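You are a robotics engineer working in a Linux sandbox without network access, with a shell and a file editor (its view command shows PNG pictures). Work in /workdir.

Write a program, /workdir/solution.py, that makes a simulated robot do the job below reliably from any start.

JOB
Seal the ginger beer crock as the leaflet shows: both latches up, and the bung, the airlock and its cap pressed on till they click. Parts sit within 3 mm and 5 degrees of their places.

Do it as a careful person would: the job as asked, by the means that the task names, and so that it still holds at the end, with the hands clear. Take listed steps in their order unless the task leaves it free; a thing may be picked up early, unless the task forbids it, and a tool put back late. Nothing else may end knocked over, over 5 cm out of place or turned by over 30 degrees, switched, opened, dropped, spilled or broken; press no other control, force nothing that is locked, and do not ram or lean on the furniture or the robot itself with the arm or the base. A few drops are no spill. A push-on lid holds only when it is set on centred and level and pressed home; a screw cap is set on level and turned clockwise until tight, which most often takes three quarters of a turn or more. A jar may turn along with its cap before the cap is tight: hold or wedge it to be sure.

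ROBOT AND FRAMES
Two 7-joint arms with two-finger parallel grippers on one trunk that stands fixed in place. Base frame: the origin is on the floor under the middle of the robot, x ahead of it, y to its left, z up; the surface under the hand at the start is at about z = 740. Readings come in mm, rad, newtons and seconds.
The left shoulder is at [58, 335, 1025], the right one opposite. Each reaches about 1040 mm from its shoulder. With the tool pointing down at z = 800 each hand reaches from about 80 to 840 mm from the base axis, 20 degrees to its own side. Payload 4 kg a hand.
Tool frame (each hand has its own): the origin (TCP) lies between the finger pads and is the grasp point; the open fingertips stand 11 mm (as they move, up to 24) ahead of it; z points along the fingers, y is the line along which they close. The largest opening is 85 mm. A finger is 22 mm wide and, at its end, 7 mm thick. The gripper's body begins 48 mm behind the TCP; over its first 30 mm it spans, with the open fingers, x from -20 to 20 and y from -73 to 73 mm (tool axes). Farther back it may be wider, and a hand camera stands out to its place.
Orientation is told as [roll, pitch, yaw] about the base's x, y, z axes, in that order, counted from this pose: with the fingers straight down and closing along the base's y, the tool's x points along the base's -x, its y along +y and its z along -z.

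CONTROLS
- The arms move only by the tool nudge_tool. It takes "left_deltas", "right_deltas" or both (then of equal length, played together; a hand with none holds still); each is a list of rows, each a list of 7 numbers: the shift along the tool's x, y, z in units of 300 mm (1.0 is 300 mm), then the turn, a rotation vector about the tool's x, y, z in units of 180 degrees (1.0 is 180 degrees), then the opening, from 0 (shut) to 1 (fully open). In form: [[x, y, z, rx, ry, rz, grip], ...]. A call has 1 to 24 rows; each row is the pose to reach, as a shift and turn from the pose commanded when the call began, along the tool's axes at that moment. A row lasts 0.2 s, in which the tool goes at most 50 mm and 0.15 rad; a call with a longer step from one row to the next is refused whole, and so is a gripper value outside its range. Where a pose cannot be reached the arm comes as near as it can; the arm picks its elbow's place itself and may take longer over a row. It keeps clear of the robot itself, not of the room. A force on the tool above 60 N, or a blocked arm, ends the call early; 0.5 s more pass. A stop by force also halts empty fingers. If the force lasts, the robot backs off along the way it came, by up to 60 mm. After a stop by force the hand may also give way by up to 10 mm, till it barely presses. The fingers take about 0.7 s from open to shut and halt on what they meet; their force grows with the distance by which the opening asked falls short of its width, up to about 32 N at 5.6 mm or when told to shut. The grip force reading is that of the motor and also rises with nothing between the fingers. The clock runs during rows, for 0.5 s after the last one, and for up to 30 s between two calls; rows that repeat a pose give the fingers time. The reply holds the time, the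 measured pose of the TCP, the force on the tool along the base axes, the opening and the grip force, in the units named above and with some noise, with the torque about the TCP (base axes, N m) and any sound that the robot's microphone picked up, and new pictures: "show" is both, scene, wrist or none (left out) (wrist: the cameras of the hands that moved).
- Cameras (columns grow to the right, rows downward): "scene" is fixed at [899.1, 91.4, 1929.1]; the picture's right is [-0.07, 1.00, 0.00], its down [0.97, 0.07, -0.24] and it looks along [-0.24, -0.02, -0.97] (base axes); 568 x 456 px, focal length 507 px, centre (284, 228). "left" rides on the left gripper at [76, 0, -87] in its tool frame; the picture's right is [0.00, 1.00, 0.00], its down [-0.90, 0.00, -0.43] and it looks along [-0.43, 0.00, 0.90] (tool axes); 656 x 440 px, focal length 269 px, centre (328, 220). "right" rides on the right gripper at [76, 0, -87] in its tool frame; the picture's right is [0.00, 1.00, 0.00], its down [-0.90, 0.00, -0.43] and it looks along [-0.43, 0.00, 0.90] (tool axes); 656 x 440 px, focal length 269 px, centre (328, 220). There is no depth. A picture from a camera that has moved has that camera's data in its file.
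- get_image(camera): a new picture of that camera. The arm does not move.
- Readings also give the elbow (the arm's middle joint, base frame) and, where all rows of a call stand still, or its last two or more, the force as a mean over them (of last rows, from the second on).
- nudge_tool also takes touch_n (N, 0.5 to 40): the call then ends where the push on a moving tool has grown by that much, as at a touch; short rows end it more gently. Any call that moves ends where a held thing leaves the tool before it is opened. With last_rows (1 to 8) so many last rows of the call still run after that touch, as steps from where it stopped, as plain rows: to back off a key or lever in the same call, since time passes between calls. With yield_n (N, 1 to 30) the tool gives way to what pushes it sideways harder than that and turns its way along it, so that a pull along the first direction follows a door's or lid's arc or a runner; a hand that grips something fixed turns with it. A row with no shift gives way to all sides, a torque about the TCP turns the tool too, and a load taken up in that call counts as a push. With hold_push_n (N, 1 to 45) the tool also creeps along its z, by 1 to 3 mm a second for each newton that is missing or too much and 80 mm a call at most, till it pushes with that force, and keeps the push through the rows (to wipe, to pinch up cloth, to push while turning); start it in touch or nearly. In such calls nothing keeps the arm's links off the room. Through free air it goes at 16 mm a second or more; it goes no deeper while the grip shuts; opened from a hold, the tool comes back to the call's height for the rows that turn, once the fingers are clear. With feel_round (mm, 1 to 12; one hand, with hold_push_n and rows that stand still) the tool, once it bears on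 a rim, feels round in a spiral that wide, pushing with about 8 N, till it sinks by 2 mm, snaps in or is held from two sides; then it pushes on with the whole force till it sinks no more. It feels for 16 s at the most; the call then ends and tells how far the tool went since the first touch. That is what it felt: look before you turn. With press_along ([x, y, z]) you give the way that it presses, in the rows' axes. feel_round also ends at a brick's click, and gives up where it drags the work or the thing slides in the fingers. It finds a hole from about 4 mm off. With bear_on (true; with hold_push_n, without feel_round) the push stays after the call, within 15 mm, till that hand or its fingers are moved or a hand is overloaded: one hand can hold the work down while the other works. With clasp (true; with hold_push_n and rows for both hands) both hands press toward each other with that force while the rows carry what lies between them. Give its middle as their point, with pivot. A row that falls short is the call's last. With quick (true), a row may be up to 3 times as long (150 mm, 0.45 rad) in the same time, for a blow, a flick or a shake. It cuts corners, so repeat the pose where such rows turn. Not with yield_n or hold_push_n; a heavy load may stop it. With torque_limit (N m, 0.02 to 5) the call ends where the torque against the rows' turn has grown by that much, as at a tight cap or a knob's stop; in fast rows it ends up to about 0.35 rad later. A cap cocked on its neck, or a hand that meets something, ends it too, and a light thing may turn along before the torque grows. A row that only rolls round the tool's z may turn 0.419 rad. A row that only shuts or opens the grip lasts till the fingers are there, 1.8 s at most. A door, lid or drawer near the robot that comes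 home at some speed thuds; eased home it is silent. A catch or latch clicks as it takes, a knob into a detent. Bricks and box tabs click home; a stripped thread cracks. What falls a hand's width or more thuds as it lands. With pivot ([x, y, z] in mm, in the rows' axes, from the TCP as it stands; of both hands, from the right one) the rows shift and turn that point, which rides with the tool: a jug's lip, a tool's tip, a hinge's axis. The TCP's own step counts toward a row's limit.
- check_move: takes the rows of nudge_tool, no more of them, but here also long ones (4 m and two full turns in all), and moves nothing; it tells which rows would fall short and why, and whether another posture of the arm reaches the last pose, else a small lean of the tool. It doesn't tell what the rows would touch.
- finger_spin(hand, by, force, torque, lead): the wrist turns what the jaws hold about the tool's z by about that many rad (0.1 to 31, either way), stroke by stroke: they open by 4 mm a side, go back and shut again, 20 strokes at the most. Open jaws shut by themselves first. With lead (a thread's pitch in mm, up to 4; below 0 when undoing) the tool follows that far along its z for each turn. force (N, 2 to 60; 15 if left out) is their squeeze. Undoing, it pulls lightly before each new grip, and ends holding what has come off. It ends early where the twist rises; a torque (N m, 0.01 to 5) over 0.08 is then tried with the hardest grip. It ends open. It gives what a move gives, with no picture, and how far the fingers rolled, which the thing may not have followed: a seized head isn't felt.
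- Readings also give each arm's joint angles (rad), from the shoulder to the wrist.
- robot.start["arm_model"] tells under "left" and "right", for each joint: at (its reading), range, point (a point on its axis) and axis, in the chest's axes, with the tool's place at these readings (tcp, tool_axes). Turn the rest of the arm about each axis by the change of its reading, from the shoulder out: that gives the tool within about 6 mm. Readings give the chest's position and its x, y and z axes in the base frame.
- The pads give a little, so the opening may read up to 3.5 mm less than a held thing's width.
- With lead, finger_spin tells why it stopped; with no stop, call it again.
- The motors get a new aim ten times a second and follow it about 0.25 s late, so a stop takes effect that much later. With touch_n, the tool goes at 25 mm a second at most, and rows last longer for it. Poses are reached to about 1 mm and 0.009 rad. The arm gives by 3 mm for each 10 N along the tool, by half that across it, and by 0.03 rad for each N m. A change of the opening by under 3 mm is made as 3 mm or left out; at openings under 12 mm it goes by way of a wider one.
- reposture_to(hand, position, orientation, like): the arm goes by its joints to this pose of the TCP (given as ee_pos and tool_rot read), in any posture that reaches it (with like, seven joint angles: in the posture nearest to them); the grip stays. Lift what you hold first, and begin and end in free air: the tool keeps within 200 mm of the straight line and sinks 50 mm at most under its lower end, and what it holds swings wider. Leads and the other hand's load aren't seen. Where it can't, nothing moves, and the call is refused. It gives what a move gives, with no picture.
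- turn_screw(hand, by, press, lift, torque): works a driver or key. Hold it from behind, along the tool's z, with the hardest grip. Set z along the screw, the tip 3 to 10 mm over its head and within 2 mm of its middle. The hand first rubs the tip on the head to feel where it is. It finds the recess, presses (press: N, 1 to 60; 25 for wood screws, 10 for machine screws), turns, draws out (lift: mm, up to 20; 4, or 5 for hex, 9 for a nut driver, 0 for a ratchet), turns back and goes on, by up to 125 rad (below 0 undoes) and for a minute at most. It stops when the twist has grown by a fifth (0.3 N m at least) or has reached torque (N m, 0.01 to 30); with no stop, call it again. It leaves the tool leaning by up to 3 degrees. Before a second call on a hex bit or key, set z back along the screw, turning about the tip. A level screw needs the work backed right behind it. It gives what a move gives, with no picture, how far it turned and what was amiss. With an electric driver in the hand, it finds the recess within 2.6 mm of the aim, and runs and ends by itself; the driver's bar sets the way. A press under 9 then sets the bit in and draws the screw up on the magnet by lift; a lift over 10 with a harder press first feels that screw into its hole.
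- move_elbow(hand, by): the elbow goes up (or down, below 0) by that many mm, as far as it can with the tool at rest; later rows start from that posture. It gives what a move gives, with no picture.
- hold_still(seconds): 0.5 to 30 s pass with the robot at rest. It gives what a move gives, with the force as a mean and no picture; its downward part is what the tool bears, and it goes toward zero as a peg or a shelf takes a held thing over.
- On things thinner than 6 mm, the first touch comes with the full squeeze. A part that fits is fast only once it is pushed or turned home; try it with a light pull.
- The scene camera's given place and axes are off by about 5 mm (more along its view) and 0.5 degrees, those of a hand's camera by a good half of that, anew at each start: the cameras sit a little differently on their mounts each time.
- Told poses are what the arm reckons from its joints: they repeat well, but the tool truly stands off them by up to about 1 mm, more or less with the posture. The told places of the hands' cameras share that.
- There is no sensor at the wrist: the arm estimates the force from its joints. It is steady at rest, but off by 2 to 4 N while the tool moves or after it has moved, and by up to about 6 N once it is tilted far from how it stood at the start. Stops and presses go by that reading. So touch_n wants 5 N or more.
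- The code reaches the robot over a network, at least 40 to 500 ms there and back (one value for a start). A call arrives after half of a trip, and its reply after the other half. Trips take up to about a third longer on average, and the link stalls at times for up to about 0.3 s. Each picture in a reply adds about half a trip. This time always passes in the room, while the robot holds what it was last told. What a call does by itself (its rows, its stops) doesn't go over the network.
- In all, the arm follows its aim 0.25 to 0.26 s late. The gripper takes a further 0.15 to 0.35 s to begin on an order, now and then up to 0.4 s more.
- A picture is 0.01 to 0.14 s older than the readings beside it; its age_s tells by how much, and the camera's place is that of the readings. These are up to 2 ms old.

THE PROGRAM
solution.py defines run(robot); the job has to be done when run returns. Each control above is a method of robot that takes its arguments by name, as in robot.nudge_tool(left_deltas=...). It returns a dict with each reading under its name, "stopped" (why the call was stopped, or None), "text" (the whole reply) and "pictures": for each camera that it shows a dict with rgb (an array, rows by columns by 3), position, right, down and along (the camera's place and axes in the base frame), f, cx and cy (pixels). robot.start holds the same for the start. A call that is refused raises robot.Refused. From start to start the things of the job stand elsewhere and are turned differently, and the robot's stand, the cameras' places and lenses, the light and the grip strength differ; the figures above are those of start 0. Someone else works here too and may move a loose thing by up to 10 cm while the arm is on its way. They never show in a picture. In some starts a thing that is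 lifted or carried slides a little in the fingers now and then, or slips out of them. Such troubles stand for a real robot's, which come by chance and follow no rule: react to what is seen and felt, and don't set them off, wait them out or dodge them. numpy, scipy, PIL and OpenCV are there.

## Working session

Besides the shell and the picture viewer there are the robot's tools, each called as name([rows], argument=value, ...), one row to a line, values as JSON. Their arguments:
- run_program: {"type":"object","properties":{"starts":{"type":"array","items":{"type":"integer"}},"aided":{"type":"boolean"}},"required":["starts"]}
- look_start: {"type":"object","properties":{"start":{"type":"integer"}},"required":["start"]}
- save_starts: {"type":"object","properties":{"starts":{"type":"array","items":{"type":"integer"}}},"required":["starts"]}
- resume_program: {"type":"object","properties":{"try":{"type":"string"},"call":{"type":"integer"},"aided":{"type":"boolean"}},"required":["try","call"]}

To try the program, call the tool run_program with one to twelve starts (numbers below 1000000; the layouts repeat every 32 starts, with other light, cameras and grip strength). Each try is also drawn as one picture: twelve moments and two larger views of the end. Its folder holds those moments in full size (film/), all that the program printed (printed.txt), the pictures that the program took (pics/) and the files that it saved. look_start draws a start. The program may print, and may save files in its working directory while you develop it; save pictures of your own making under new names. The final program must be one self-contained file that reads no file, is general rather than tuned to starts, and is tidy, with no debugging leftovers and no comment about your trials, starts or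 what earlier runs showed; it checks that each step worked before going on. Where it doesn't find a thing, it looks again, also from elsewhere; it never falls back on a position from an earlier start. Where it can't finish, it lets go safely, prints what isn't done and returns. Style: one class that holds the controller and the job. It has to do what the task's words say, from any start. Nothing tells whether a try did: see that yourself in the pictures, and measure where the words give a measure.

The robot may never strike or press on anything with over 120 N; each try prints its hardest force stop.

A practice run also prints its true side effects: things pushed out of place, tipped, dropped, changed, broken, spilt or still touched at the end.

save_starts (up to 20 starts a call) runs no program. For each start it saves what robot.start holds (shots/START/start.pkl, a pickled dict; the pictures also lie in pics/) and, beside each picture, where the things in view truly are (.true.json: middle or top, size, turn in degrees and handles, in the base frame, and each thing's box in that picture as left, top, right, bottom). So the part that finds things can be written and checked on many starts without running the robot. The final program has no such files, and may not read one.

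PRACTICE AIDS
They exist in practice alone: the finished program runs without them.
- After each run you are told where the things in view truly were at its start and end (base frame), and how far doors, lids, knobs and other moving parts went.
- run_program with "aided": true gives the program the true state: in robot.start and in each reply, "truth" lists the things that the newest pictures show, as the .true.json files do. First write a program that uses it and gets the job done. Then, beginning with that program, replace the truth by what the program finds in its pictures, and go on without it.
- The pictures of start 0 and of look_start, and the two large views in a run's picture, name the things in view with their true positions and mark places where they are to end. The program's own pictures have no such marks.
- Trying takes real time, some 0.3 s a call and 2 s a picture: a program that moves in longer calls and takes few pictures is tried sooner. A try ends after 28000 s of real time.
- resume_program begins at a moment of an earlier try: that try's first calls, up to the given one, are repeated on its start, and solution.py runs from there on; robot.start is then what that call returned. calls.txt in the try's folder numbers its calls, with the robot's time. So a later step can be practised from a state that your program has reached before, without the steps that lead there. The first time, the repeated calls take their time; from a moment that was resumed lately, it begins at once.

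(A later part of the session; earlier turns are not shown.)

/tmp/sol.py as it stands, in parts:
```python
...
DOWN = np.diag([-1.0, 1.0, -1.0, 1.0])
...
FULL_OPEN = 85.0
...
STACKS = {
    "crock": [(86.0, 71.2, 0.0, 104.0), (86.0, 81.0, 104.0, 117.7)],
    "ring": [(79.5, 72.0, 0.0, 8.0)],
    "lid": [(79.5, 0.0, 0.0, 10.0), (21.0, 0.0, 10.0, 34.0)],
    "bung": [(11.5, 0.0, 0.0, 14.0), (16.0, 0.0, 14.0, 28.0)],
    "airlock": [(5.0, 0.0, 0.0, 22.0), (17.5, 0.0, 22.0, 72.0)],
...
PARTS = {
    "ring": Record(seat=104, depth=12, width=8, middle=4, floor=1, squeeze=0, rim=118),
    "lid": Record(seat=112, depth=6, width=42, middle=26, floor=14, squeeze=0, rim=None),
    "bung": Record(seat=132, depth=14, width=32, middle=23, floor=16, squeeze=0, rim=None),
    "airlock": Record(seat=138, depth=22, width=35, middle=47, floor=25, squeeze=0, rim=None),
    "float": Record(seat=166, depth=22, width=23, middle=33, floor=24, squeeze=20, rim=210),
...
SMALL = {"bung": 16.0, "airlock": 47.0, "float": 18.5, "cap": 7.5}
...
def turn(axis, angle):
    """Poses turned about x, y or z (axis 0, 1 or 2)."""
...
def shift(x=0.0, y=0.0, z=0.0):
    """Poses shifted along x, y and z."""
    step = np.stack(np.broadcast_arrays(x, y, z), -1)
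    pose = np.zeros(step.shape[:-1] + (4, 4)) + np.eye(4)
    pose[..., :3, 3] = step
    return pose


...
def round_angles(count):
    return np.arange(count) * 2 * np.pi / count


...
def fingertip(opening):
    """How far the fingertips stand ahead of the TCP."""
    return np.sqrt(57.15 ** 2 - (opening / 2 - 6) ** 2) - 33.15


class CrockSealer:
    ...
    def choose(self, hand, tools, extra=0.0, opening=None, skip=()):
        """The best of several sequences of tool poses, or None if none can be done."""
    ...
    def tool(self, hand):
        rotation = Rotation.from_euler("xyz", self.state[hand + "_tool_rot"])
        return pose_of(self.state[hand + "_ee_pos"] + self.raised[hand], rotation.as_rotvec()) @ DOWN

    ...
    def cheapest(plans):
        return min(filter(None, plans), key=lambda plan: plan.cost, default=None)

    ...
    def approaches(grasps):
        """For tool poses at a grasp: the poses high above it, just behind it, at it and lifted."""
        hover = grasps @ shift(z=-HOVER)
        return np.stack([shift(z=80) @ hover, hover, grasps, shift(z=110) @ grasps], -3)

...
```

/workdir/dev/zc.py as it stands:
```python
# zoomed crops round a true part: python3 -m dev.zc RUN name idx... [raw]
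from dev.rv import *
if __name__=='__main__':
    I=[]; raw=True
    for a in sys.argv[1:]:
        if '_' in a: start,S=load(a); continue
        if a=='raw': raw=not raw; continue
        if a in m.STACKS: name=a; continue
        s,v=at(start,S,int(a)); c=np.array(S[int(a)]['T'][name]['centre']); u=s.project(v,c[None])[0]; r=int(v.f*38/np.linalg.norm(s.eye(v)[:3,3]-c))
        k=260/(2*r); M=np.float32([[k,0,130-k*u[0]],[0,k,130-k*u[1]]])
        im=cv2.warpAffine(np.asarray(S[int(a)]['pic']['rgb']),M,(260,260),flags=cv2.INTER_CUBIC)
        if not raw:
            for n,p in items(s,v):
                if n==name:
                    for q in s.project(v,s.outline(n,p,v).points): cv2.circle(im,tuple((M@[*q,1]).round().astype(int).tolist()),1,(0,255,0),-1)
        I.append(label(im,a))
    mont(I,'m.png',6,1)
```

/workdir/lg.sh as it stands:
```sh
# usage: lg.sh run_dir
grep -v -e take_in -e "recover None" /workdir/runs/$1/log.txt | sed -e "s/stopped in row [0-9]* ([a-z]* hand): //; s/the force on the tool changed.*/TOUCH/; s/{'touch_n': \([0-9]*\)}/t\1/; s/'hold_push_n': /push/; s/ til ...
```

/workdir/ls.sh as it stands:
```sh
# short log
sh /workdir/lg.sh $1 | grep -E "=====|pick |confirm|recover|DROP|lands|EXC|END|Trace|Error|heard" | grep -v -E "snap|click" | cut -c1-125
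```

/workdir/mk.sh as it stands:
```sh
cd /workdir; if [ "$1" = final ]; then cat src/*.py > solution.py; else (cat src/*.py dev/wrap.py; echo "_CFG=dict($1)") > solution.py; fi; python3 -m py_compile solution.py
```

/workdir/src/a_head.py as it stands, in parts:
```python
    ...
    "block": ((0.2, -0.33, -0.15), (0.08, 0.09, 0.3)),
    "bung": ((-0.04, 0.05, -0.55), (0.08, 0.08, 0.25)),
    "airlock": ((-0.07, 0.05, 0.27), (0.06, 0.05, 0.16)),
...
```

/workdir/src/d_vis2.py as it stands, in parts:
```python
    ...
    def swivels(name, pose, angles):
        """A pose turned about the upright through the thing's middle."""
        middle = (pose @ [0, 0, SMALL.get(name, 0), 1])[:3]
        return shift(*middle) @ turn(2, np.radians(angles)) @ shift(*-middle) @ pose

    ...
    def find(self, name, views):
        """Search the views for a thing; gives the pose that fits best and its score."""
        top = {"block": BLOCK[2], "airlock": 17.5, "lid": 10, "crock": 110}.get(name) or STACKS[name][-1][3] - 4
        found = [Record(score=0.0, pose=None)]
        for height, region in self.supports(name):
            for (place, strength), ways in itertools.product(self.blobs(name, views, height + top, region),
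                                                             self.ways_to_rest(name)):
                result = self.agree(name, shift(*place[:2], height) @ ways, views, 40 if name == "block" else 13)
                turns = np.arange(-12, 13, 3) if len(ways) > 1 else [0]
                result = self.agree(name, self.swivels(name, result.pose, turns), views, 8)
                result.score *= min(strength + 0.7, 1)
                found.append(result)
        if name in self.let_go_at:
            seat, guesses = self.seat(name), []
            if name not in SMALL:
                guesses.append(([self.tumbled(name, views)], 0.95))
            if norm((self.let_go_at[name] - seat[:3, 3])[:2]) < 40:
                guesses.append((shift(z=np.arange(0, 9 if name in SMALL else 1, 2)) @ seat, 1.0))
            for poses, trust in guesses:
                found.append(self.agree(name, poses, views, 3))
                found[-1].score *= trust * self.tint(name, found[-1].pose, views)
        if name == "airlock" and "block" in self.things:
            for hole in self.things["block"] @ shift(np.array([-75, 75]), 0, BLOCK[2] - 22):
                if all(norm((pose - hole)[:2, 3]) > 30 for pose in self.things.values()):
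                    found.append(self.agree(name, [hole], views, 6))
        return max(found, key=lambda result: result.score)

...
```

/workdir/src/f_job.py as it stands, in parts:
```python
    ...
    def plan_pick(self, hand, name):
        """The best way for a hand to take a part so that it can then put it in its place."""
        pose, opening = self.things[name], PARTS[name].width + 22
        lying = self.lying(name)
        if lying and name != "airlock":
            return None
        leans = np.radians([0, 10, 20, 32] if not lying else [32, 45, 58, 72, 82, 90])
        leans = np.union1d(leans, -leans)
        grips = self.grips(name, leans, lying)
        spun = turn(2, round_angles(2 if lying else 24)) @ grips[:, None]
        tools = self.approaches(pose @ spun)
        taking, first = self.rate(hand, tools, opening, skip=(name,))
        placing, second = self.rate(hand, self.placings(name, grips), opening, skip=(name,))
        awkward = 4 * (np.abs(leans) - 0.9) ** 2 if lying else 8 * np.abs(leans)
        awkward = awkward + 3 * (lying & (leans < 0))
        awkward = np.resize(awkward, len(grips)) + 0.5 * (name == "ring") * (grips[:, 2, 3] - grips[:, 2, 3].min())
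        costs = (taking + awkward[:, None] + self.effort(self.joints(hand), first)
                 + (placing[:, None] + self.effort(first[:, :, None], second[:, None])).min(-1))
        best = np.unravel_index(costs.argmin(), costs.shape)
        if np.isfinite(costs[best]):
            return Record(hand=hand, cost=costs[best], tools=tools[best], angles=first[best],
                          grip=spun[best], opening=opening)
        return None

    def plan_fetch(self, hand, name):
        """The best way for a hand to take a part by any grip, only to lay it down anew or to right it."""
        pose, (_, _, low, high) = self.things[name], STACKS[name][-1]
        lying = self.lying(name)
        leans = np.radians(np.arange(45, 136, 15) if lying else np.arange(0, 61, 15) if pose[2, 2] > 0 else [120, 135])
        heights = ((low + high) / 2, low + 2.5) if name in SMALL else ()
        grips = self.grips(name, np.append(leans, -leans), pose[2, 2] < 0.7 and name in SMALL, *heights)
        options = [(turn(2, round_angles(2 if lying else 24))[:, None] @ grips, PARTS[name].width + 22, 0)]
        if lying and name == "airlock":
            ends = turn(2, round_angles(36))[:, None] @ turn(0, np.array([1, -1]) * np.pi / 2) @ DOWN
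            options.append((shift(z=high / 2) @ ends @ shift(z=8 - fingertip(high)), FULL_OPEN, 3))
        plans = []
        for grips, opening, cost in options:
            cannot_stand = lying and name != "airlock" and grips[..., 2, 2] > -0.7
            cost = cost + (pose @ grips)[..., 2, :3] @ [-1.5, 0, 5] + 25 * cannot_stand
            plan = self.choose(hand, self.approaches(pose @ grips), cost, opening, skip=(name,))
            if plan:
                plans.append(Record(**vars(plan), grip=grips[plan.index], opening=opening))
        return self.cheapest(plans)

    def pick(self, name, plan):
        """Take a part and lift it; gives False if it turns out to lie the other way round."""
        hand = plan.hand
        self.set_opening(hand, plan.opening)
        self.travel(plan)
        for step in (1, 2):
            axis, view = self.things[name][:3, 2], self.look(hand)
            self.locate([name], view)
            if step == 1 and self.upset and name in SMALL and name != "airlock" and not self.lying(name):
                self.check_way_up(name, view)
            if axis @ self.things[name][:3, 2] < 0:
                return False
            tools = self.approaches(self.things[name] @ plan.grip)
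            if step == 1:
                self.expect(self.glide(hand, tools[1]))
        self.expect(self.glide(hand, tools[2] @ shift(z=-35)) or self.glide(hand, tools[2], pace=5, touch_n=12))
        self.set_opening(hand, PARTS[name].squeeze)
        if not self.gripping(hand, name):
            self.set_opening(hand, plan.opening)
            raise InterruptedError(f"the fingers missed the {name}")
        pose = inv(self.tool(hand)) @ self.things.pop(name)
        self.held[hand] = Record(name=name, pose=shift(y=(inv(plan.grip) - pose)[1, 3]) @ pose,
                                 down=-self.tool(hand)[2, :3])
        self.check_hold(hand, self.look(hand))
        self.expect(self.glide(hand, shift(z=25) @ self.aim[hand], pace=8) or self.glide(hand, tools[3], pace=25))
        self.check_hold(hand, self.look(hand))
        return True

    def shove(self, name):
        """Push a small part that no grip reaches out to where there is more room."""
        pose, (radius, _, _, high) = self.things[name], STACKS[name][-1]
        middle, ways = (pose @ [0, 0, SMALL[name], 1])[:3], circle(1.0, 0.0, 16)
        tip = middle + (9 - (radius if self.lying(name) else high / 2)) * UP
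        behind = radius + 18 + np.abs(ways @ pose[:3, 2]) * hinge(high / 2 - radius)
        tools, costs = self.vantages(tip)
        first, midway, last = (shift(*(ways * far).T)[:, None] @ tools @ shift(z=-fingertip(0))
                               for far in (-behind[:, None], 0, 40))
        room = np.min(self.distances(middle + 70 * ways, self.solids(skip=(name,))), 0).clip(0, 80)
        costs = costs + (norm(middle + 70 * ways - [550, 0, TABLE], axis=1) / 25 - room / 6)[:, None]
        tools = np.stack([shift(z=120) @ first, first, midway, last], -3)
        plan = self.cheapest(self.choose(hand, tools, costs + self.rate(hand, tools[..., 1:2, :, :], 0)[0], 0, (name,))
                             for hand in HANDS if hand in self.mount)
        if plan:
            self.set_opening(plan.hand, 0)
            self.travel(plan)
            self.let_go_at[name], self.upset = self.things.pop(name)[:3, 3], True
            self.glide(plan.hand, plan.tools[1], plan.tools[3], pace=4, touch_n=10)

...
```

```bash
cd /workdir && cat > /tmp/e1.py <<'EOF'
from dev.ed import *
fn('plan_fetch','''
    def plan_fetch(self, hand, name):
        """The best way for a hand to take a part by any grip, only to lay it down anew or to right it.

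        The jaws may close on a lying part askew, and so turn it square.
        """
        pose, (_, _, low, high) = self.things[name], STACKS[name][-1]
        lying, upright = self.lying(name), pose[2, 2] > 0.7 or name not in SMALL
        leans = np.radians(np.arange(0, 61, 15) if upright else np.arange(45, 136, 15) if lying else [120, 135])
        heights = ((low + high) / 2, low + 2.5) if name in SMALL else ()
        spins = np.radians([0, 10, -10, 180, 190, 170]) if lying else round_angles(24)
        across = turn(2, spins)[:, None] @ self.grips(name, np.append(leans, -leans), not upright, *heights)
        options = [(across, PARTS[name].width + 22, skew) for skew in ([0, 12, -12, 24, -24] if lying else [0])]
        if lying and name == "airlock":
            ends = turn(2, round_angles(36))[:, None] @ turn(0, np.array([1, -1]) * np.pi / 2) @ DOWN
            options.append((shift(z=high / 2) @ ends @ shift(z=8 - fingertip(high)), FULL_OPEN, 0))
        plans = []
        for grips, opening, skew in options:
            squared = self.swivels(name, pose, skew)
            cannot_stand = lying and name != "airlock" and grips[..., 2, 2] > -0.7
            costs = ((squared @ grips)[..., 2, :3] @ [-1.5, 0, 5] + 25 * cannot_stand + abs(skew) / 4
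                     + 3 * (opening == FULL_OPEN))
            plan = self.choose(hand, self.approaches(squared @ grips), costs, opening, skip=(name,))
            if plan:
                plans.append(Record(**vars(plan), grip=grips[plan.index], opening=opening, skew=skew))
        return self.cheapest(plans)
''')
rep('''grip=spun[best], opening=opening)''','''grip=spun[best], opening=opening, skew=0)''')
rep('''            tools = self.approaches(self.things[name] @ plan.grip)
''','''            squared = self.swivels(name, self.things[name], plan.skew)
            tools = self.approaches(squared @ plan.grip)
''')
rep('''        pose = inv(self.tool(hand)) @ self.things.pop(name)
''','''        del self.things[name]
        pose = inv(self.tool(hand)) @ squared
''')
rep('''axis=1) / 25 - room / 6)''','''axis=1) / 12 - room / 6)''')
rep('''"bung": ((-0.04, 0.05, -0.55), (0.08, 0.08, 0.25)),''','''"bung": ((-0.03, 0.04, -0.68), (0.08, 0.08, 0.3)),''')
rep('''        if name in self.let_go_at:
            seat, guesses = self.seat(name), []
''','''        if name in self.let_go_at:
            seat, guesses = self.seat(name), []
            if name in self.things:
                guesses.append(([self.things[name]], 1.0))
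''')
EOF
PYTHONPATH=. python3 /tmp/e1.py; sed -n '/def find(self/,/return max/p' src/d_vis2.py;  sh mk.sh "resume=('028_start31',10),step='airlock'" && echo ok; sed -i 's/        if _CFG.get(.recover.): s.recover(STEPS\[0\],True)/        if _CFG.get("recover"):\n            try: s.recover(STEPS[0],True)\n            except InterruptedError as e: s.say("EXC",e)/' dev/wrap.py; sh mk.sh "resume=('028_start31',10),step='airlock'"; grep -c . runs/028_start31/calls.txt
```

```text
    def find(self, name, views):
        """Search the views for a thing; gives the pose that fits best and its score."""
        top = {"block": BLOCK[2], "airlock": 17.5, "lid": 10, "crock": 110}.get(name) or STACKS[name][-1][3] - 4
        found = [Record(score=0.0, pose=None)]
        for height, region in self.supports(name):
            for (place, strength), ways in itertools.product(self.blobs(name, views, height + top, region),
                                                             self.ways_to_rest(name)):
                result = self.agree(name, shift(*place[:2], height) @ ways, views, 40 if name == "block" else 13)
                turns = np.arange(-12, 13, 3) if len(ways) > 1 else [0]
                result = self.agree(name, self.swivels(name, result.pose, turns), views, 8)
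                result.score *= min(strength + 0.7, 1)
                found.append(result)
        if name in self.let_go_at:
            seat, guesses = self.seat(name), []
            if name in self.things:
                guesses.append(([self.things[name]], 1.0))
            if name not in SMALL:
                guesses.append(([self.tumbled(name, views)], 0.95))
            if norm((self.let_go_at[name] - seat[:3, 3])[:2]) < 40:
                guesses.append((shift(z=np.arange(0, 9 if name in SMALL else 1, 2)) @ seat, 1.0))
            for poses, trust in guesses:
                found.append(self.agree(name, poses, views, 3))
                found[-1].score *= trust * self.tint(name, found[-1].pose, views)
        if name == "airlock" and "block" in self.things:
            for hole in self.things["block"] @ shift(np.array([-75, 75]), 0, BLOCK[2] - 22):
                if all(norm((pose - hole)[:2, 3]) > 30 for pose in self.things.values()):
                    found.append(self.agree(name, [hole], views, 6))
        return max(found, key=lambda result: result.score)
ok
378
```

resume_program(try="runs/028_start31", call=328, aided=true)

```text
start 31: the program ran to its end; ended at 1340 s after 215 calls; force stops 0; side effects: none; picture: runs/031_start31/film.png
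truly, at the start (base frame, mm): stoneware crock middle [567.0, -65.0, 799.0], turned -121.0 degrees; sealing ring middle [613.0, -446.0, 756.0], turned -84.0 degrees; crock lid middle [688.0, 247.0, 757.0], turned 58.0 degrees; airlock float middle [657.0, -286.0, 787.0], turned -88.0 degrees; rubber bung middle [607.0, -287.0, 783.0], turned -88.0 degrees; airlock middle [784.0, -7.0, 757.0], turned 5.0 degrees; airlock cap middle [702.0, -284.0, 776.0], turned -88.0 degrees; right crock latch middle [503.0, -172.0, 821.0], turned to 100.0 degrees (shut 0.0, open 100.0); left crock latch middle [631.0, 42.0, 821.0], turned to 100.0 degrees (shut 0.0, open 100.0); wooden parts block middle [682.0, -285.0, 754.0], turned -88.0 degrees
truly, at the end (base frame, mm): stoneware crock middle [650.0, -68.0, 799.0], turned -120.0 degrees; sealing ring middle [650.0, -67.0, 848.0], turned 4.0 degrees; crock lid middle [650.0, -68.0, 869.0], turned 1.0 degrees; airlock float middle [657.0, -286.0, 787.0], turned -88.0 degrees; rubber bung middle [650.0, -68.0, 886.0], turned -66.0 degrees; airlock middle [507.0, 313.0, 776.0], turned -66.0 degrees; airlock cap middle [702.0, -284.0, 776.0], turned -88.0 degrees; right crock latch middle [605.0, -145.0, 859.0], turned to -0.0 degrees (shut 0.0, open 100.0)
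truly, parts that move: right crock latch turns from 0 (shut) to 100 (open) degrees: 100 at the start, -0 to 100 on the way, -0 at the end; left crock latch turns from 0 (shut) to 100 (open) degrees: 100 at the start, -0 to 100 on the way, -0 at the end
airlock: stopped in row 4 (left hand): the held thing left the tool; the commanded pose is now the measured one
airlock: the airlock isn't to be seen
airlock: the airlock isn't to be seen
airlock: the airlock isn't to be seen
airlock: the airlock isn't to be seen
airlock: the airlock isn't to be seen
airlock: the airlock isn't to be seen
Not done: airlock, float, cap.
```

```bash
cd /workdir && sh ls.sh 031_start31 | head -30; sh mk.sh "resume=('022_start28',59),step='bung',recover=True" && echo ok
```

```text
[0 t0] ===== airlock cpu 0
[0 t0] pick airlock left cost 7.7 lean 135 open 57
[25 t707] pick airlock left cost 7.8 lean 82 open 57
[29 t717] pick airlock left cost 5.5 lean 45 open 57
[212 t1340] END cpu 275.533657632
ok
```

resume_program(try="runs/022_start28", call=181, aided=true)

```text
start 28: the program ran to its end; ended at 663 s after 181 calls; force stops 0; side effects: none; picture: runs/032_start28/film.png
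truly, at the start (base frame, mm): stoneware crock middle [581.0, -111.0, 799.0], turned -69.0 degrees; sealing ring middle [613.0, -482.0, 756.0], turned -105.0 degrees; crock lid middle [632.0, 172.0, 757.0], turned 110.0 degrees; airlock float middle [498.0, -305.0, 787.0], turned -102.0 degrees; rubber bung middle [449.0, -295.0, 783.0], turned -102.0 degrees; airlock middle [776.0, -472.0, 757.0], turned -170.0 degrees; airlock cap middle [542.0, -314.0, 776.0], turned -102.0 degrees; left crock latch middle [535.0, 5.0, 821.0], turned to 100.0 degrees (shut 0.0, open 100.0); right crock latch middle [626.0, -227.0, 821.0], turned to 100.0 degrees (shut 0.0, open 100.0); wooden parts block middle [523.0, -310.0, 754.0], turned -102.0 degrees; leaflet middle [857.0, -61.0, 873.0], turned -93.0 degrees; wooden cross rest middle [613.0, -482.0, 746.0], turned -105.0 degrees
truly, at the end (base frame, mm): stoneware crock middle [581.0, -111.0, 799.0], turned -68.0 degrees; sealing ring middle [581.0, -110.0, 848.0], turned -96.0 degrees; crock lid middle [581.0, -110.0, 869.0], turned -34.0 degrees; airlock float middle [581.0, -110.0, 925.0], turned -85.0 degrees; rubber bung middle [581.0, -110.0, 886.0], turned 138.0 degrees; airlock middle [581.0, -110.0, 914.0], turned -140.0 degrees; airlock cap middle [581.0, -110.0, 946.0], turned -87.0 degrees; right crock latch middle [614.0, -193.0, 859.0], turned to -0.0 degrees (shut 0.0, open 100.0); wooden parts block middle [523.0, -310.0, 754.0], turned -102.0 degrees; left crock latch middle [547.0, -29.0, 859.0], turned to -0.0 degrees (shut 0.0, open 100.0)
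truly, parts that move: left crock latch turns from 0 (shut) to 100 (open) degrees: 100 at the start, -0 to 100 on the way, -0 at the end; right crock latch turns from 0 (shut) to 100 (open) degrees: 100 at the start, -0 to 100 on the way, -0 at the end
The crock is sealed.
```

```bash
cd /workdir && sh ls.sh 032_start28 | head -30; grep "take_in bung" runs/032_start28/log.txt | head -20 | cut -c1-100
```

```text
[13 t363] ===== bung cpu 12
[13 t363] pick bung right cost 4.3 lean 135 open 54
[37 t414] pick bung right cost 0.4 lean 45 open 54
[61 t459] pick bung right cost 4.6 lean 0 open 54
[90 t507] #23 confirm bung 0.80 1.00 err -0.3 0.0 -0.0
[90 t507] ===== airlock cpu 20
[90 t507] pick airlock right cost 6.5 lean 58 open 57
[118 t560] #30 confirm airlock 0.57 1.00 err 0.5 -0.5 -0.0
[118 t560] ===== float cpu 22
[118 t560] pick float right cost -0.9 lean 135 open 45
[121 t566] pick float right cost 5.2 lean 0 open 45
[147 t605] #39 confirm float 0.47 1.00 err -0.1 -0.4 -0.5
[147 t605] ===== cap cpu 24
[147 t605] pick cap right cost 0.2 lean 135 open 64
[152 t617] pick cap right cost 6.3 lean 0 open 64
[179 t660] #47 confirm cap 0.84 1.00 err -0.0 -0.5 -0.5
[180 t663] END cpu 25.616673392
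[11 t352] take_in bung 0.59 629 -212 768 err -0.7 0.1 0.0 tilt 180.0/180
[13 t363] take_in bung 0.70 629 -212 768 err -0.7 -0.2 0.0 tilt 180.0/180
```

```bash
cd /workdir && sh lg.sh 031_start31 | head -28 | cut -c1-150; python3 -m dev.zc 031_start31 airlock 2 3 4 5 6 7 8 9 10 14 15 16
```

```text
[0 t0] ===== airlock cpu 0
[0 t0] pick airlock left cost 7.7 lean 135 open 57
[4 t674] #0 locate airlock 0.76 792.4 31.6 757.5 err -0.9 1.1 0.5 tilt 90.0/91
[6 t676] #1 locate airlock 0.83 792.2 31.3 757.5 err -1.1 0.8 0.5 tilt 90.0/91
[8 t680]    l t12 [777.5, -3.9, 767.1] F [-1, 3, 0] w 57.2  
[10 t682] #2 hold airlock 0.66 d 2.7 -0.0 0.2 w 34.8 err 0.0 0.3 -1.4 tilt 95.9/90 true -7.0 -0.4 8.7
[13 t686] #3 hold airlock 0.71 d 0.0 0.0 -0.0 w 34.8 err 0.1 0.4 -1.1 tilt 96.0/90 true -7.1 -0.2 9.0
[19 t699] #4 hold airlock 0.47 d 0.5 -0.0 0.5 w 34.8 err -0.3 0.6 -1.7 tilt 90.2/85 true -6.6 0.6 8.8
[21 t702]    l t6 [491.1, 290.1, 794.4] F [1, -1, 1] w 0.0  the held thing left the tool; the commanded pose is now the 
[22 t704]    l {push2} [491.1, 290.2, 792.3] F [1, -1, 2] w 0.0  
[25 t707] #5 locate airlock 0.44 481.1 261.4 757.5 err -12.2 -20.7 0.5 tilt 90.0/90
[25 t707] pick airlock left cost 7.8 lean 82 open 57
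[29 t717] #6 locate airlock 0.23 520.5 347.0 757.5 err -2.6 -0.5 0.5 tilt 90.0/90
[29 t717] pick airlock left cost 5.5 lean 45 open 57
[32 t724] #7 locate airlock 0.30 517.8 346.4 757.5 err -3.9 -1.7 0.5 tilt 90.0/90
[34 t726] #8 locate airlock 0.38 522.9 342.0 757.5 err -2.7 -4.4 0.5 tilt 90.0/90
[36 t730]    l t12 [497.6, 291.4, 767.6] F [1, -2, 1] w 57.5  
[38 t732] #9 hold airlock 0.35 d -0.6 0.0 -0.7 w 34.5 err -2.8 -4.4 0.2 tilt 92.0/91 true -11.0 -0.6 26.0
[40 t736]    l  [498.0, 291.2, 862.6] F [1, 0, 0] w 5.2  the held thing left the tool; the commanded pose is now the 
[212 t1340] END cpu 275.533657632
```

View /workdir/m.png

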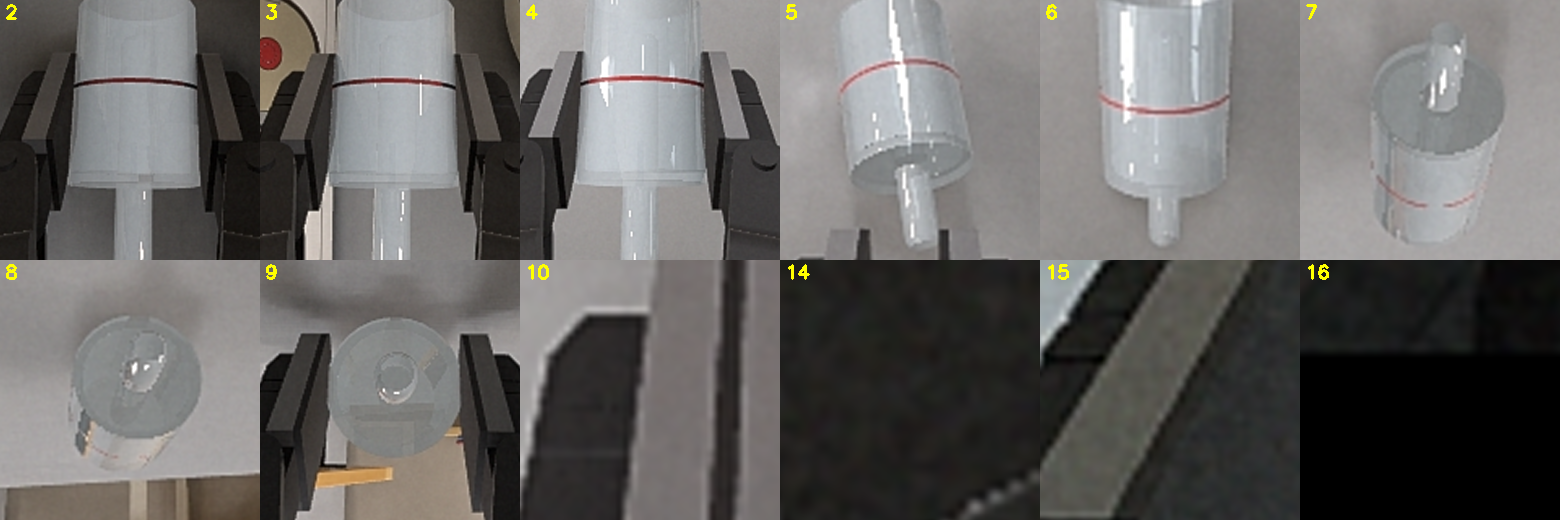

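```bash
cd /workdir && for k in "airlock" "bung" "float" "cap" "lid airlock" "lid bung" "lid" "crock" "ring" "lid crock first latch"; do echo "$k: $(cat runs/019*/log.txt runs/02[0-2]*/log.txt runs/03*/log.txt runs/027*/log.txt | grep -oP "locate $k \K[0-9.]+(?= )" | sort -n | awk '{a[NR]=$1} END{printf "n=%d low:",NR; for(i=1;i<=16;i++) printf " %s",a[i]; print " med",a[int(NR/2)]}')"; done; grep -E "locate airlock 0.[1-5]" runs/019*/log.txt runs/02[0-2]*/log.txt | cut -c6-130
```

```text
airlock: n=109 low: 0.00 0.23 0.25 0.30 0.35 0.36 0.38 0.39 0.39 0.39 0.39 0.40 0.40 0.41 0.41 0.42 med 0.61
bung: n=102 low: 0.00 0.00 0.00 0.00 0.00 0.38 0.39 0.40 0.41 0.42 0.48 0.53 0.54 0.57 0.58 0.59 med 0.77
float: n=55 low: 0.69 0.73 0.74 0.74 0.75 0.77 0.78 0.78 0.78 0.78 0.78 0.79 0.79 0.79 0.79 0.80 med 0.81
cap: n=73 low: 0.73 0.73 0.74 0.74 0.76 0.76 0.76 0.78 0.79 0.79 0.79 0.79 0.80 0.80 0.80 0.80 med 0.82
lid airlock: n=149 low: 0.63 0.66 0.67 0.68 0.68 0.68 0.68 0.69 0.69 0.69 0.69 0.69 0.69 0.69 0.69 0.69 med 0.77
lid bung: n=52 low: 0.43 0.47 0.53 0.55 0.56 0.57 0.57 0.58 0.58 0.60 0.61 0.62 0.62 0.62 0.63 0.63 med 0.68
lid: n=136 low: 0.00 0.69 0.72 0.79 0.80 0.80 0.80 0.80 0.81 0.81 0.81 0.82 0.84 0.85 0.85 0.85 med 0.90
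crock: n=388 low: 0.00 0.00 0.00 0.58 0.59 0.62 0.64 0.67 0.68 0.68 0.69 0.70 0.71 0.71 0.72 0.72 med 0.85
ring: n=66 low: 0.00 0.00 0.77 0.79 0.83 0.85 0.86 0.86 0.86 0.86 0.87 0.87 0.87 0.87 0.87 0.88 med 0.90
lid crock first latch: n=50 low: 0.61 0.63 0.66 0.67 0.67 0.68 0.68 0.68 0.70 0.70 0.70 0.70 0.70 0.70 0.71 0.71 med 0.76
019_start0/log.txt:[154 t245] #50 locate airlock 0.40 500.9 7.9 757.5 err 2.5 -1.2 0.5 tilt 90.0/91
019_start0/log.txt:[156 t246] #51 locate airlock 0.36 500.3 4.5 757.5 err 1.5 -4.5 0.5 tilt 90.0/91
019_start1/log.txt:[179 t273] #56 locate airlock 0.56 538.5 -271.9 757.5 err -0.8 0.3 0.5 tilt 90.0/91
019_start1/log.txt:[181 t274] #57 locate airlock 0.50 538.8 -271.6 757.5 err -0.6 0.6 0.5 tilt 90.0/91
019_start3/log.txt:[180 t344] #59 locate airlock 0.52 471.6 -150.2 757.5 err -0.4 0.5 0.5 tilt 90.0/90
019_start3/log.txt:[185 t350] #61 locate airlock 0.51 471.6 -149.9 757.5 err -0.5 0.8 0.5 tilt 90.0/90
019_start4/log.txt:[167 t265] #55 locate airlock 0.44 484.0 -227.1 757.5 err -0.3 -1.0 0.5 tilt 90.0/90
019_start4/log.txt:[170 t268] #56 locate airlock 0.56 483.8 -227.1 757.5 err -0.6 -0.6 0.5 tilt 90.0/90
019_start4/log.txt:[172 t269] #57 locate airlock 0.46 483.8 -227.0 757.5 err -0.6 -0.8 0.5 tilt 90.0/90
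019_start4/log.txt:[187 t290] #61 locate airlock 0.50 483.8 -225.7 757.5 err -0.6 -0.5 0.5 tilt 90.0/90
019_start4/log.txt:[190 t293] #62 locate airlock 0.55 483.2 -224.6 757.5 err -1.1 0.3 0.5 tilt 90.0/90
019_start4/log.txt:[192 t295] #63 locate airlock 0.46 483.3 -225.5 757.5 err -0.9 -0.6 0.5 tilt 90.0/90
019_start4/log.txt:[207 t315] #67 locate airlock 0.49 483.3 -225.4 757.5 err -1.0 -1.3 0.5 tilt 90.0/90
019_start4/log.txt:[220 t345] #71 locate airlock 0.59 482.7 -223.3 757.5 err -1.4 0.3 0.5 tilt 90.0/90
019_start6/log.txt:[139 t214] #45 locate airlock 0.41 557.9 -167.7 757.5 err -2.5 2.2 0.5 tilt 90.0/90
019_start6/log.txt:[141 t216] #46 locate airlock 0.25 556.3 -168.0 757.5 err -3.7 2.3 0.5 tilt 90.0/90
019_start8/log.txt:[155 t245] #50 locate airlock 0.52 480.8 -346.9 757.5 err -0.4 0.9 0.5 tilt 90.0/91
019_start8/log.txt:[158 t248] #51 locate airlock 0.58 480.5 -347.8 757.5 err -0.9 0.6 0.5 tilt 90.0/91
019_start8/log.txt:[160 t250] #52 locate airlock 0.51 480.6 -347.6 757.5 err -0.8 0.9 0.5 tilt 90.0/91
019_start8/log.txt:[175 t269] #56 locate airlock 0.52 484.0 -345.1 757.5 err -1.2 0.6 0.5 tilt 90.0/91
019_start8/log.txt:[178 t272] #57 locate airlock 0.57 484.2 -346.0 757.5 err -1.1 0.2 0.5 tilt 90.0/91
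019_start8/log.txt:[180 t274] #58 locate airlock 0.54 484.3 -345.5 757.5 err -1.0 0.7 0.5 tilt 90.0/91
019_start8/log.txt:[195 t294] #62 locate airlock 0.53 483.6 -344.7 757.5 err -0.5 0.9 0.5 tilt 90.0/91
019_start8/log.txt:[207 t321] #66 locate airlock 0.48 484.8 -345.0 757.5 err 0.5 1.1 0.5 tilt 90.0/91
019_start8/log.txt:[209 t323] #67 locate airlock 0.47 485.9 -344.6 757.5 err 1.6 1.4 0.5 tilt 90.0/91
020_start12/log.txt:[204 t371] #66 locate airlock 0.40 545.8 308.4 757.5 err -0.2 -0.4 0.5 tilt 90.0/91
020_start12/log.txt:[208 t381] #67 locate airlock 0.51 545.9 307.4 757.5 err -0.2 -1.2 0.5 tilt 90.0/91
020_start12/log.txt:[210 t383] #68 locate airlock 0.57 546.7 307.1 757.5 err 0.6 -1.7 0.5 tilt 90.0/91
020_start15/log.txt:[163 t279] #50 locate airlock 0.41 533.0 158.0 757.5 err 3.2 2.6 0.5 tilt 90.0/91
020_start15/log.txt:[165 t280] #51 locate airlock 0.47 533.6 159.3 757.5 err 4.0 3.8 0.5 tilt 90.0/91
020_start17/log.txt:[157 t266] #50 locate airlock 0.39 362.5 -15.7 757.5 err 1.5 1.0 0.5 tilt 90.0/91
020_start17/log.txt:[159 t268] #51 locate airlock 0.44 361.9 -14.1 757.5 err 0.8 2.6 0.5 tilt 90.0/91
020_start21/log.txt:[140 t243] #44 locate airlock 0.53 725.8 239.4 757.5 err 0.9 -0.7 0.5 tilt 90.0/90
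020_start21/log.txt:[142 t245] #45 locate airlock 0.58 724.0 237.9 757.5 err -0.4 -1.6 0.5 tilt 90.0/90
020_start21/log.txt:[161 t279] #50 locate airlock 0.54 547.3 251.9 757.5 err 0.9 1.4 0.5 tilt 90.0/91
020_start21/log.txt:[163 t281] #51 locate airlock 0.42 548.9 252.2 757.5 err 2.5 1.6 0.5 tilt 90.0/91
020_start22/log.txt:[158 t290] #50 locate airlock 0.59 425.0 -226.6 757.5 err 1.5 -1.0 0.5 tilt 90.0/91
020_start22/log.txt:[160 t293] #51 locate airlock 0.55 426.1 -225.8 757.5 err 2.7 -0.4 0.5 tilt 90.0/91
020_start25/log.txt:[152 t278] #49 locate airlock 0.39 813.5 -122.8 757.5 err -1.4 2.9 0.5 tilt 90.0/91
020_start25/log.txt:[154 t280] #50 locate airlock 0.39 815.6 -122.1 757.5 err -0.5 3.8 0.5 tilt 90.0/91
```

```bash
cd /workdir && grep -h "pick airlock" runs/020*/log.txt | cut -d' ' -f3- | sort | uniq -c | sort -k8 | awk '{printf "%s/%s ",$6,$8}'; echo; sh lg.sh 020_start15 | sed -n '/===== airlock/,/===== float/p' | cut -c1-120; sed -i 's/r=int(v.f\*38\//r=int(v.f*(55 if name=="airlock" else 38)\//' dev/zc.py; python3 -m dev.zc 020_start15 airlock raw 50 51 52 53 54 55 020_start25 49 50 51 52 53 54 019_start6 45 46 47 48 49 50
```

```text
3.6/105 3.1/105 11.2/45 4.9/45 5.3/58 5.9/58 6.2/58 4.7/58 5.5/58 6.6/58 7.2/58 7.3/72 6.9/72 5.9/82 5.5/90 5.1/90 7.1/90 
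[136 t229] ===== airlock cpu 32
[136 t229] pick airlock right cost 7.1 lean 90 open 85.0
[140 t238] #44 locate airlock 0.68 716.5 -170.8 757.5 err -0.5 0.1 0.5 tilt 90.0/90
[142 t240] #45 locate airlock 0.72 716.1 -170.3 757.5 err -0.9 0.3 0.5 tilt 90.0/90
[144 t244]    r t12 [680.3, -176.6, 762.9] F [0, 2, 2] w 84.8  
[146 t246] #46 hold airlock 0.74 d -0.0 0.0 0.0 w 71.7 err 0.1 0.3 -0.5 tilt 90.0/89 true 0.3 -0.2 7.1
[149 t250] #47 hold airlock 0.66 d -0.0 -0.0 0.0 w 71.7 err -0.3 -0.3 0.1 tilt 90.0/89 true 0.5 0.3 7.9
[152 t255] #48 hold airlock 0.70 d -0.0 0.0 0.5 w 71.7 err 0.5 -0.0 -0.8 tilt 90.0/89 true 0.7 -0.3 7.4
[154 t260]    r t6 [506.9, 128.9, 764.6] F [0, 2, 4] w 71.7  TOUCH
[155 t262]    r {push2} [506.8, 129.0, 765.5] F [0, 2, 2] w 71.7  
[158 t265] #49 locate airlock 0.75 529.4 154.2 757.5 err -1.0 -0.7 0.5 tilt 90.0/91
[158 t265] pick airlock left cost 5.3 lean 58 open 57
[163 t279] #50 locate airlock 0.41 533.0 158.0 757.5 err 3.2 2.6 0.5 tilt 90.0/91
[165 t280] #51 locate airlock 0.47 533.6 159.3 757.5 err 4.0 3.8 0.5 tilt 90.0/91
[167 t284]    l t12 [502.4, 114.8, 768.5] F [-2, 0, 2] w 57.7  
[169 t286] #52 hold airlock 0.51 d 0.5 0.0 -1.0 w 33.6 err 2.3 3.1 1.1 tilt 90.0/90 true -5.2 0.1 16.9
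[172 t289] #53 hold airlock 0.48 d 0.5 -0.0 0.0 w 33.6 err 2.5 3.2 0.6 tilt 90.0/90 true -4.8 0.2 16.5
[175 t297] #54 hold airlock 0.55 d -0.0 0.0 -0.0 w 33.6 err -0.1 0.8 -2.3 tilt 0.2/0 true -6.2 -0.3 17.5
[175 t297] #54 locate lid bung 0.68 516.4 -136.8 852.0 err 1.4 0.2 -0.0
[178 t300] #55 hold airlock 0.42 d 0.0 0.0 0.0 w 33.6 err -0.0 0.9 -1.9 tilt 0.1/0 true -6.5 -0.3 17.7
[178 t300] #55 locate lid bung 0.75 515.9 -140.6 852.0 err 0.9 -3.6 -0.0
[180 t304]    l t7 [518.7, -130.3, 950.0] F [0, 0, 2] w 33.6  TOUCH
[181 t306]    l {push15} [518.8, -130.6, 949.7] F [-2, 3, 15] w 33.6  
[182 t308]    l {push22} [518.7, -130.9, 949.5] F [-2, 2, 22] w 33.6  
[183 t310]    l {push29} [519.1, -131.8, 949.2] F [-3, 2, 29] w 33.6  
[184 t313]    l {push36} [519.0, -132.5, 949.0] F [-2, 4, 36] w 33.6  
[185 t315]    l {push2} [518.9, -131.0, 950.0] F [0, 0, 2] w 33.6  
[186 t315] #56 hold airlock 0.44 d 0.0 0.0 0.0 w 33.6 err 0.1 0.6 -2.6 tilt 0.1/0 true -6.0 -0.1 17.2
[187 t315] #57 locate lid bung 0.68 516.7 -137.2 852.0 err 1.7 -0.2 -0.0
[194 t332] #58 locate lid bung 0.91 514.7 -137.0 852.0 err -0.3 0.0 -0.0
[196 t337]    r t7 [514.5, -137.2, 977.5] F [2, 3, 1] w 26.3  
[197 t339]    r {push15} [514.4, -137.0, 941.7] F [1, 2, 2] w 26.3  
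[198 t342]    r {push22} [515.2, -135.3, 922.5] F [-4, 1, 20] w 29.7  
[199 t344]    r {push29} [515.2, -135.7, 922.6] F [-5, -1, 30] w 27.7  
[200 t347]    r {push36} [515.3, -135.7, 922.5] F [-7, -1, 36] w 28.3  
[201 t348]    r {push2} [515.1, -136.2, 923.7] F [0, 2, 1] w 25.5  the held thing left the tool; the commanded pose is n
[204 t352] #59 confirm airlock 0.33 err -141.3 -71.0 157.0 tilt 0.0/91
[204 t352] ===== float cpu 38
```

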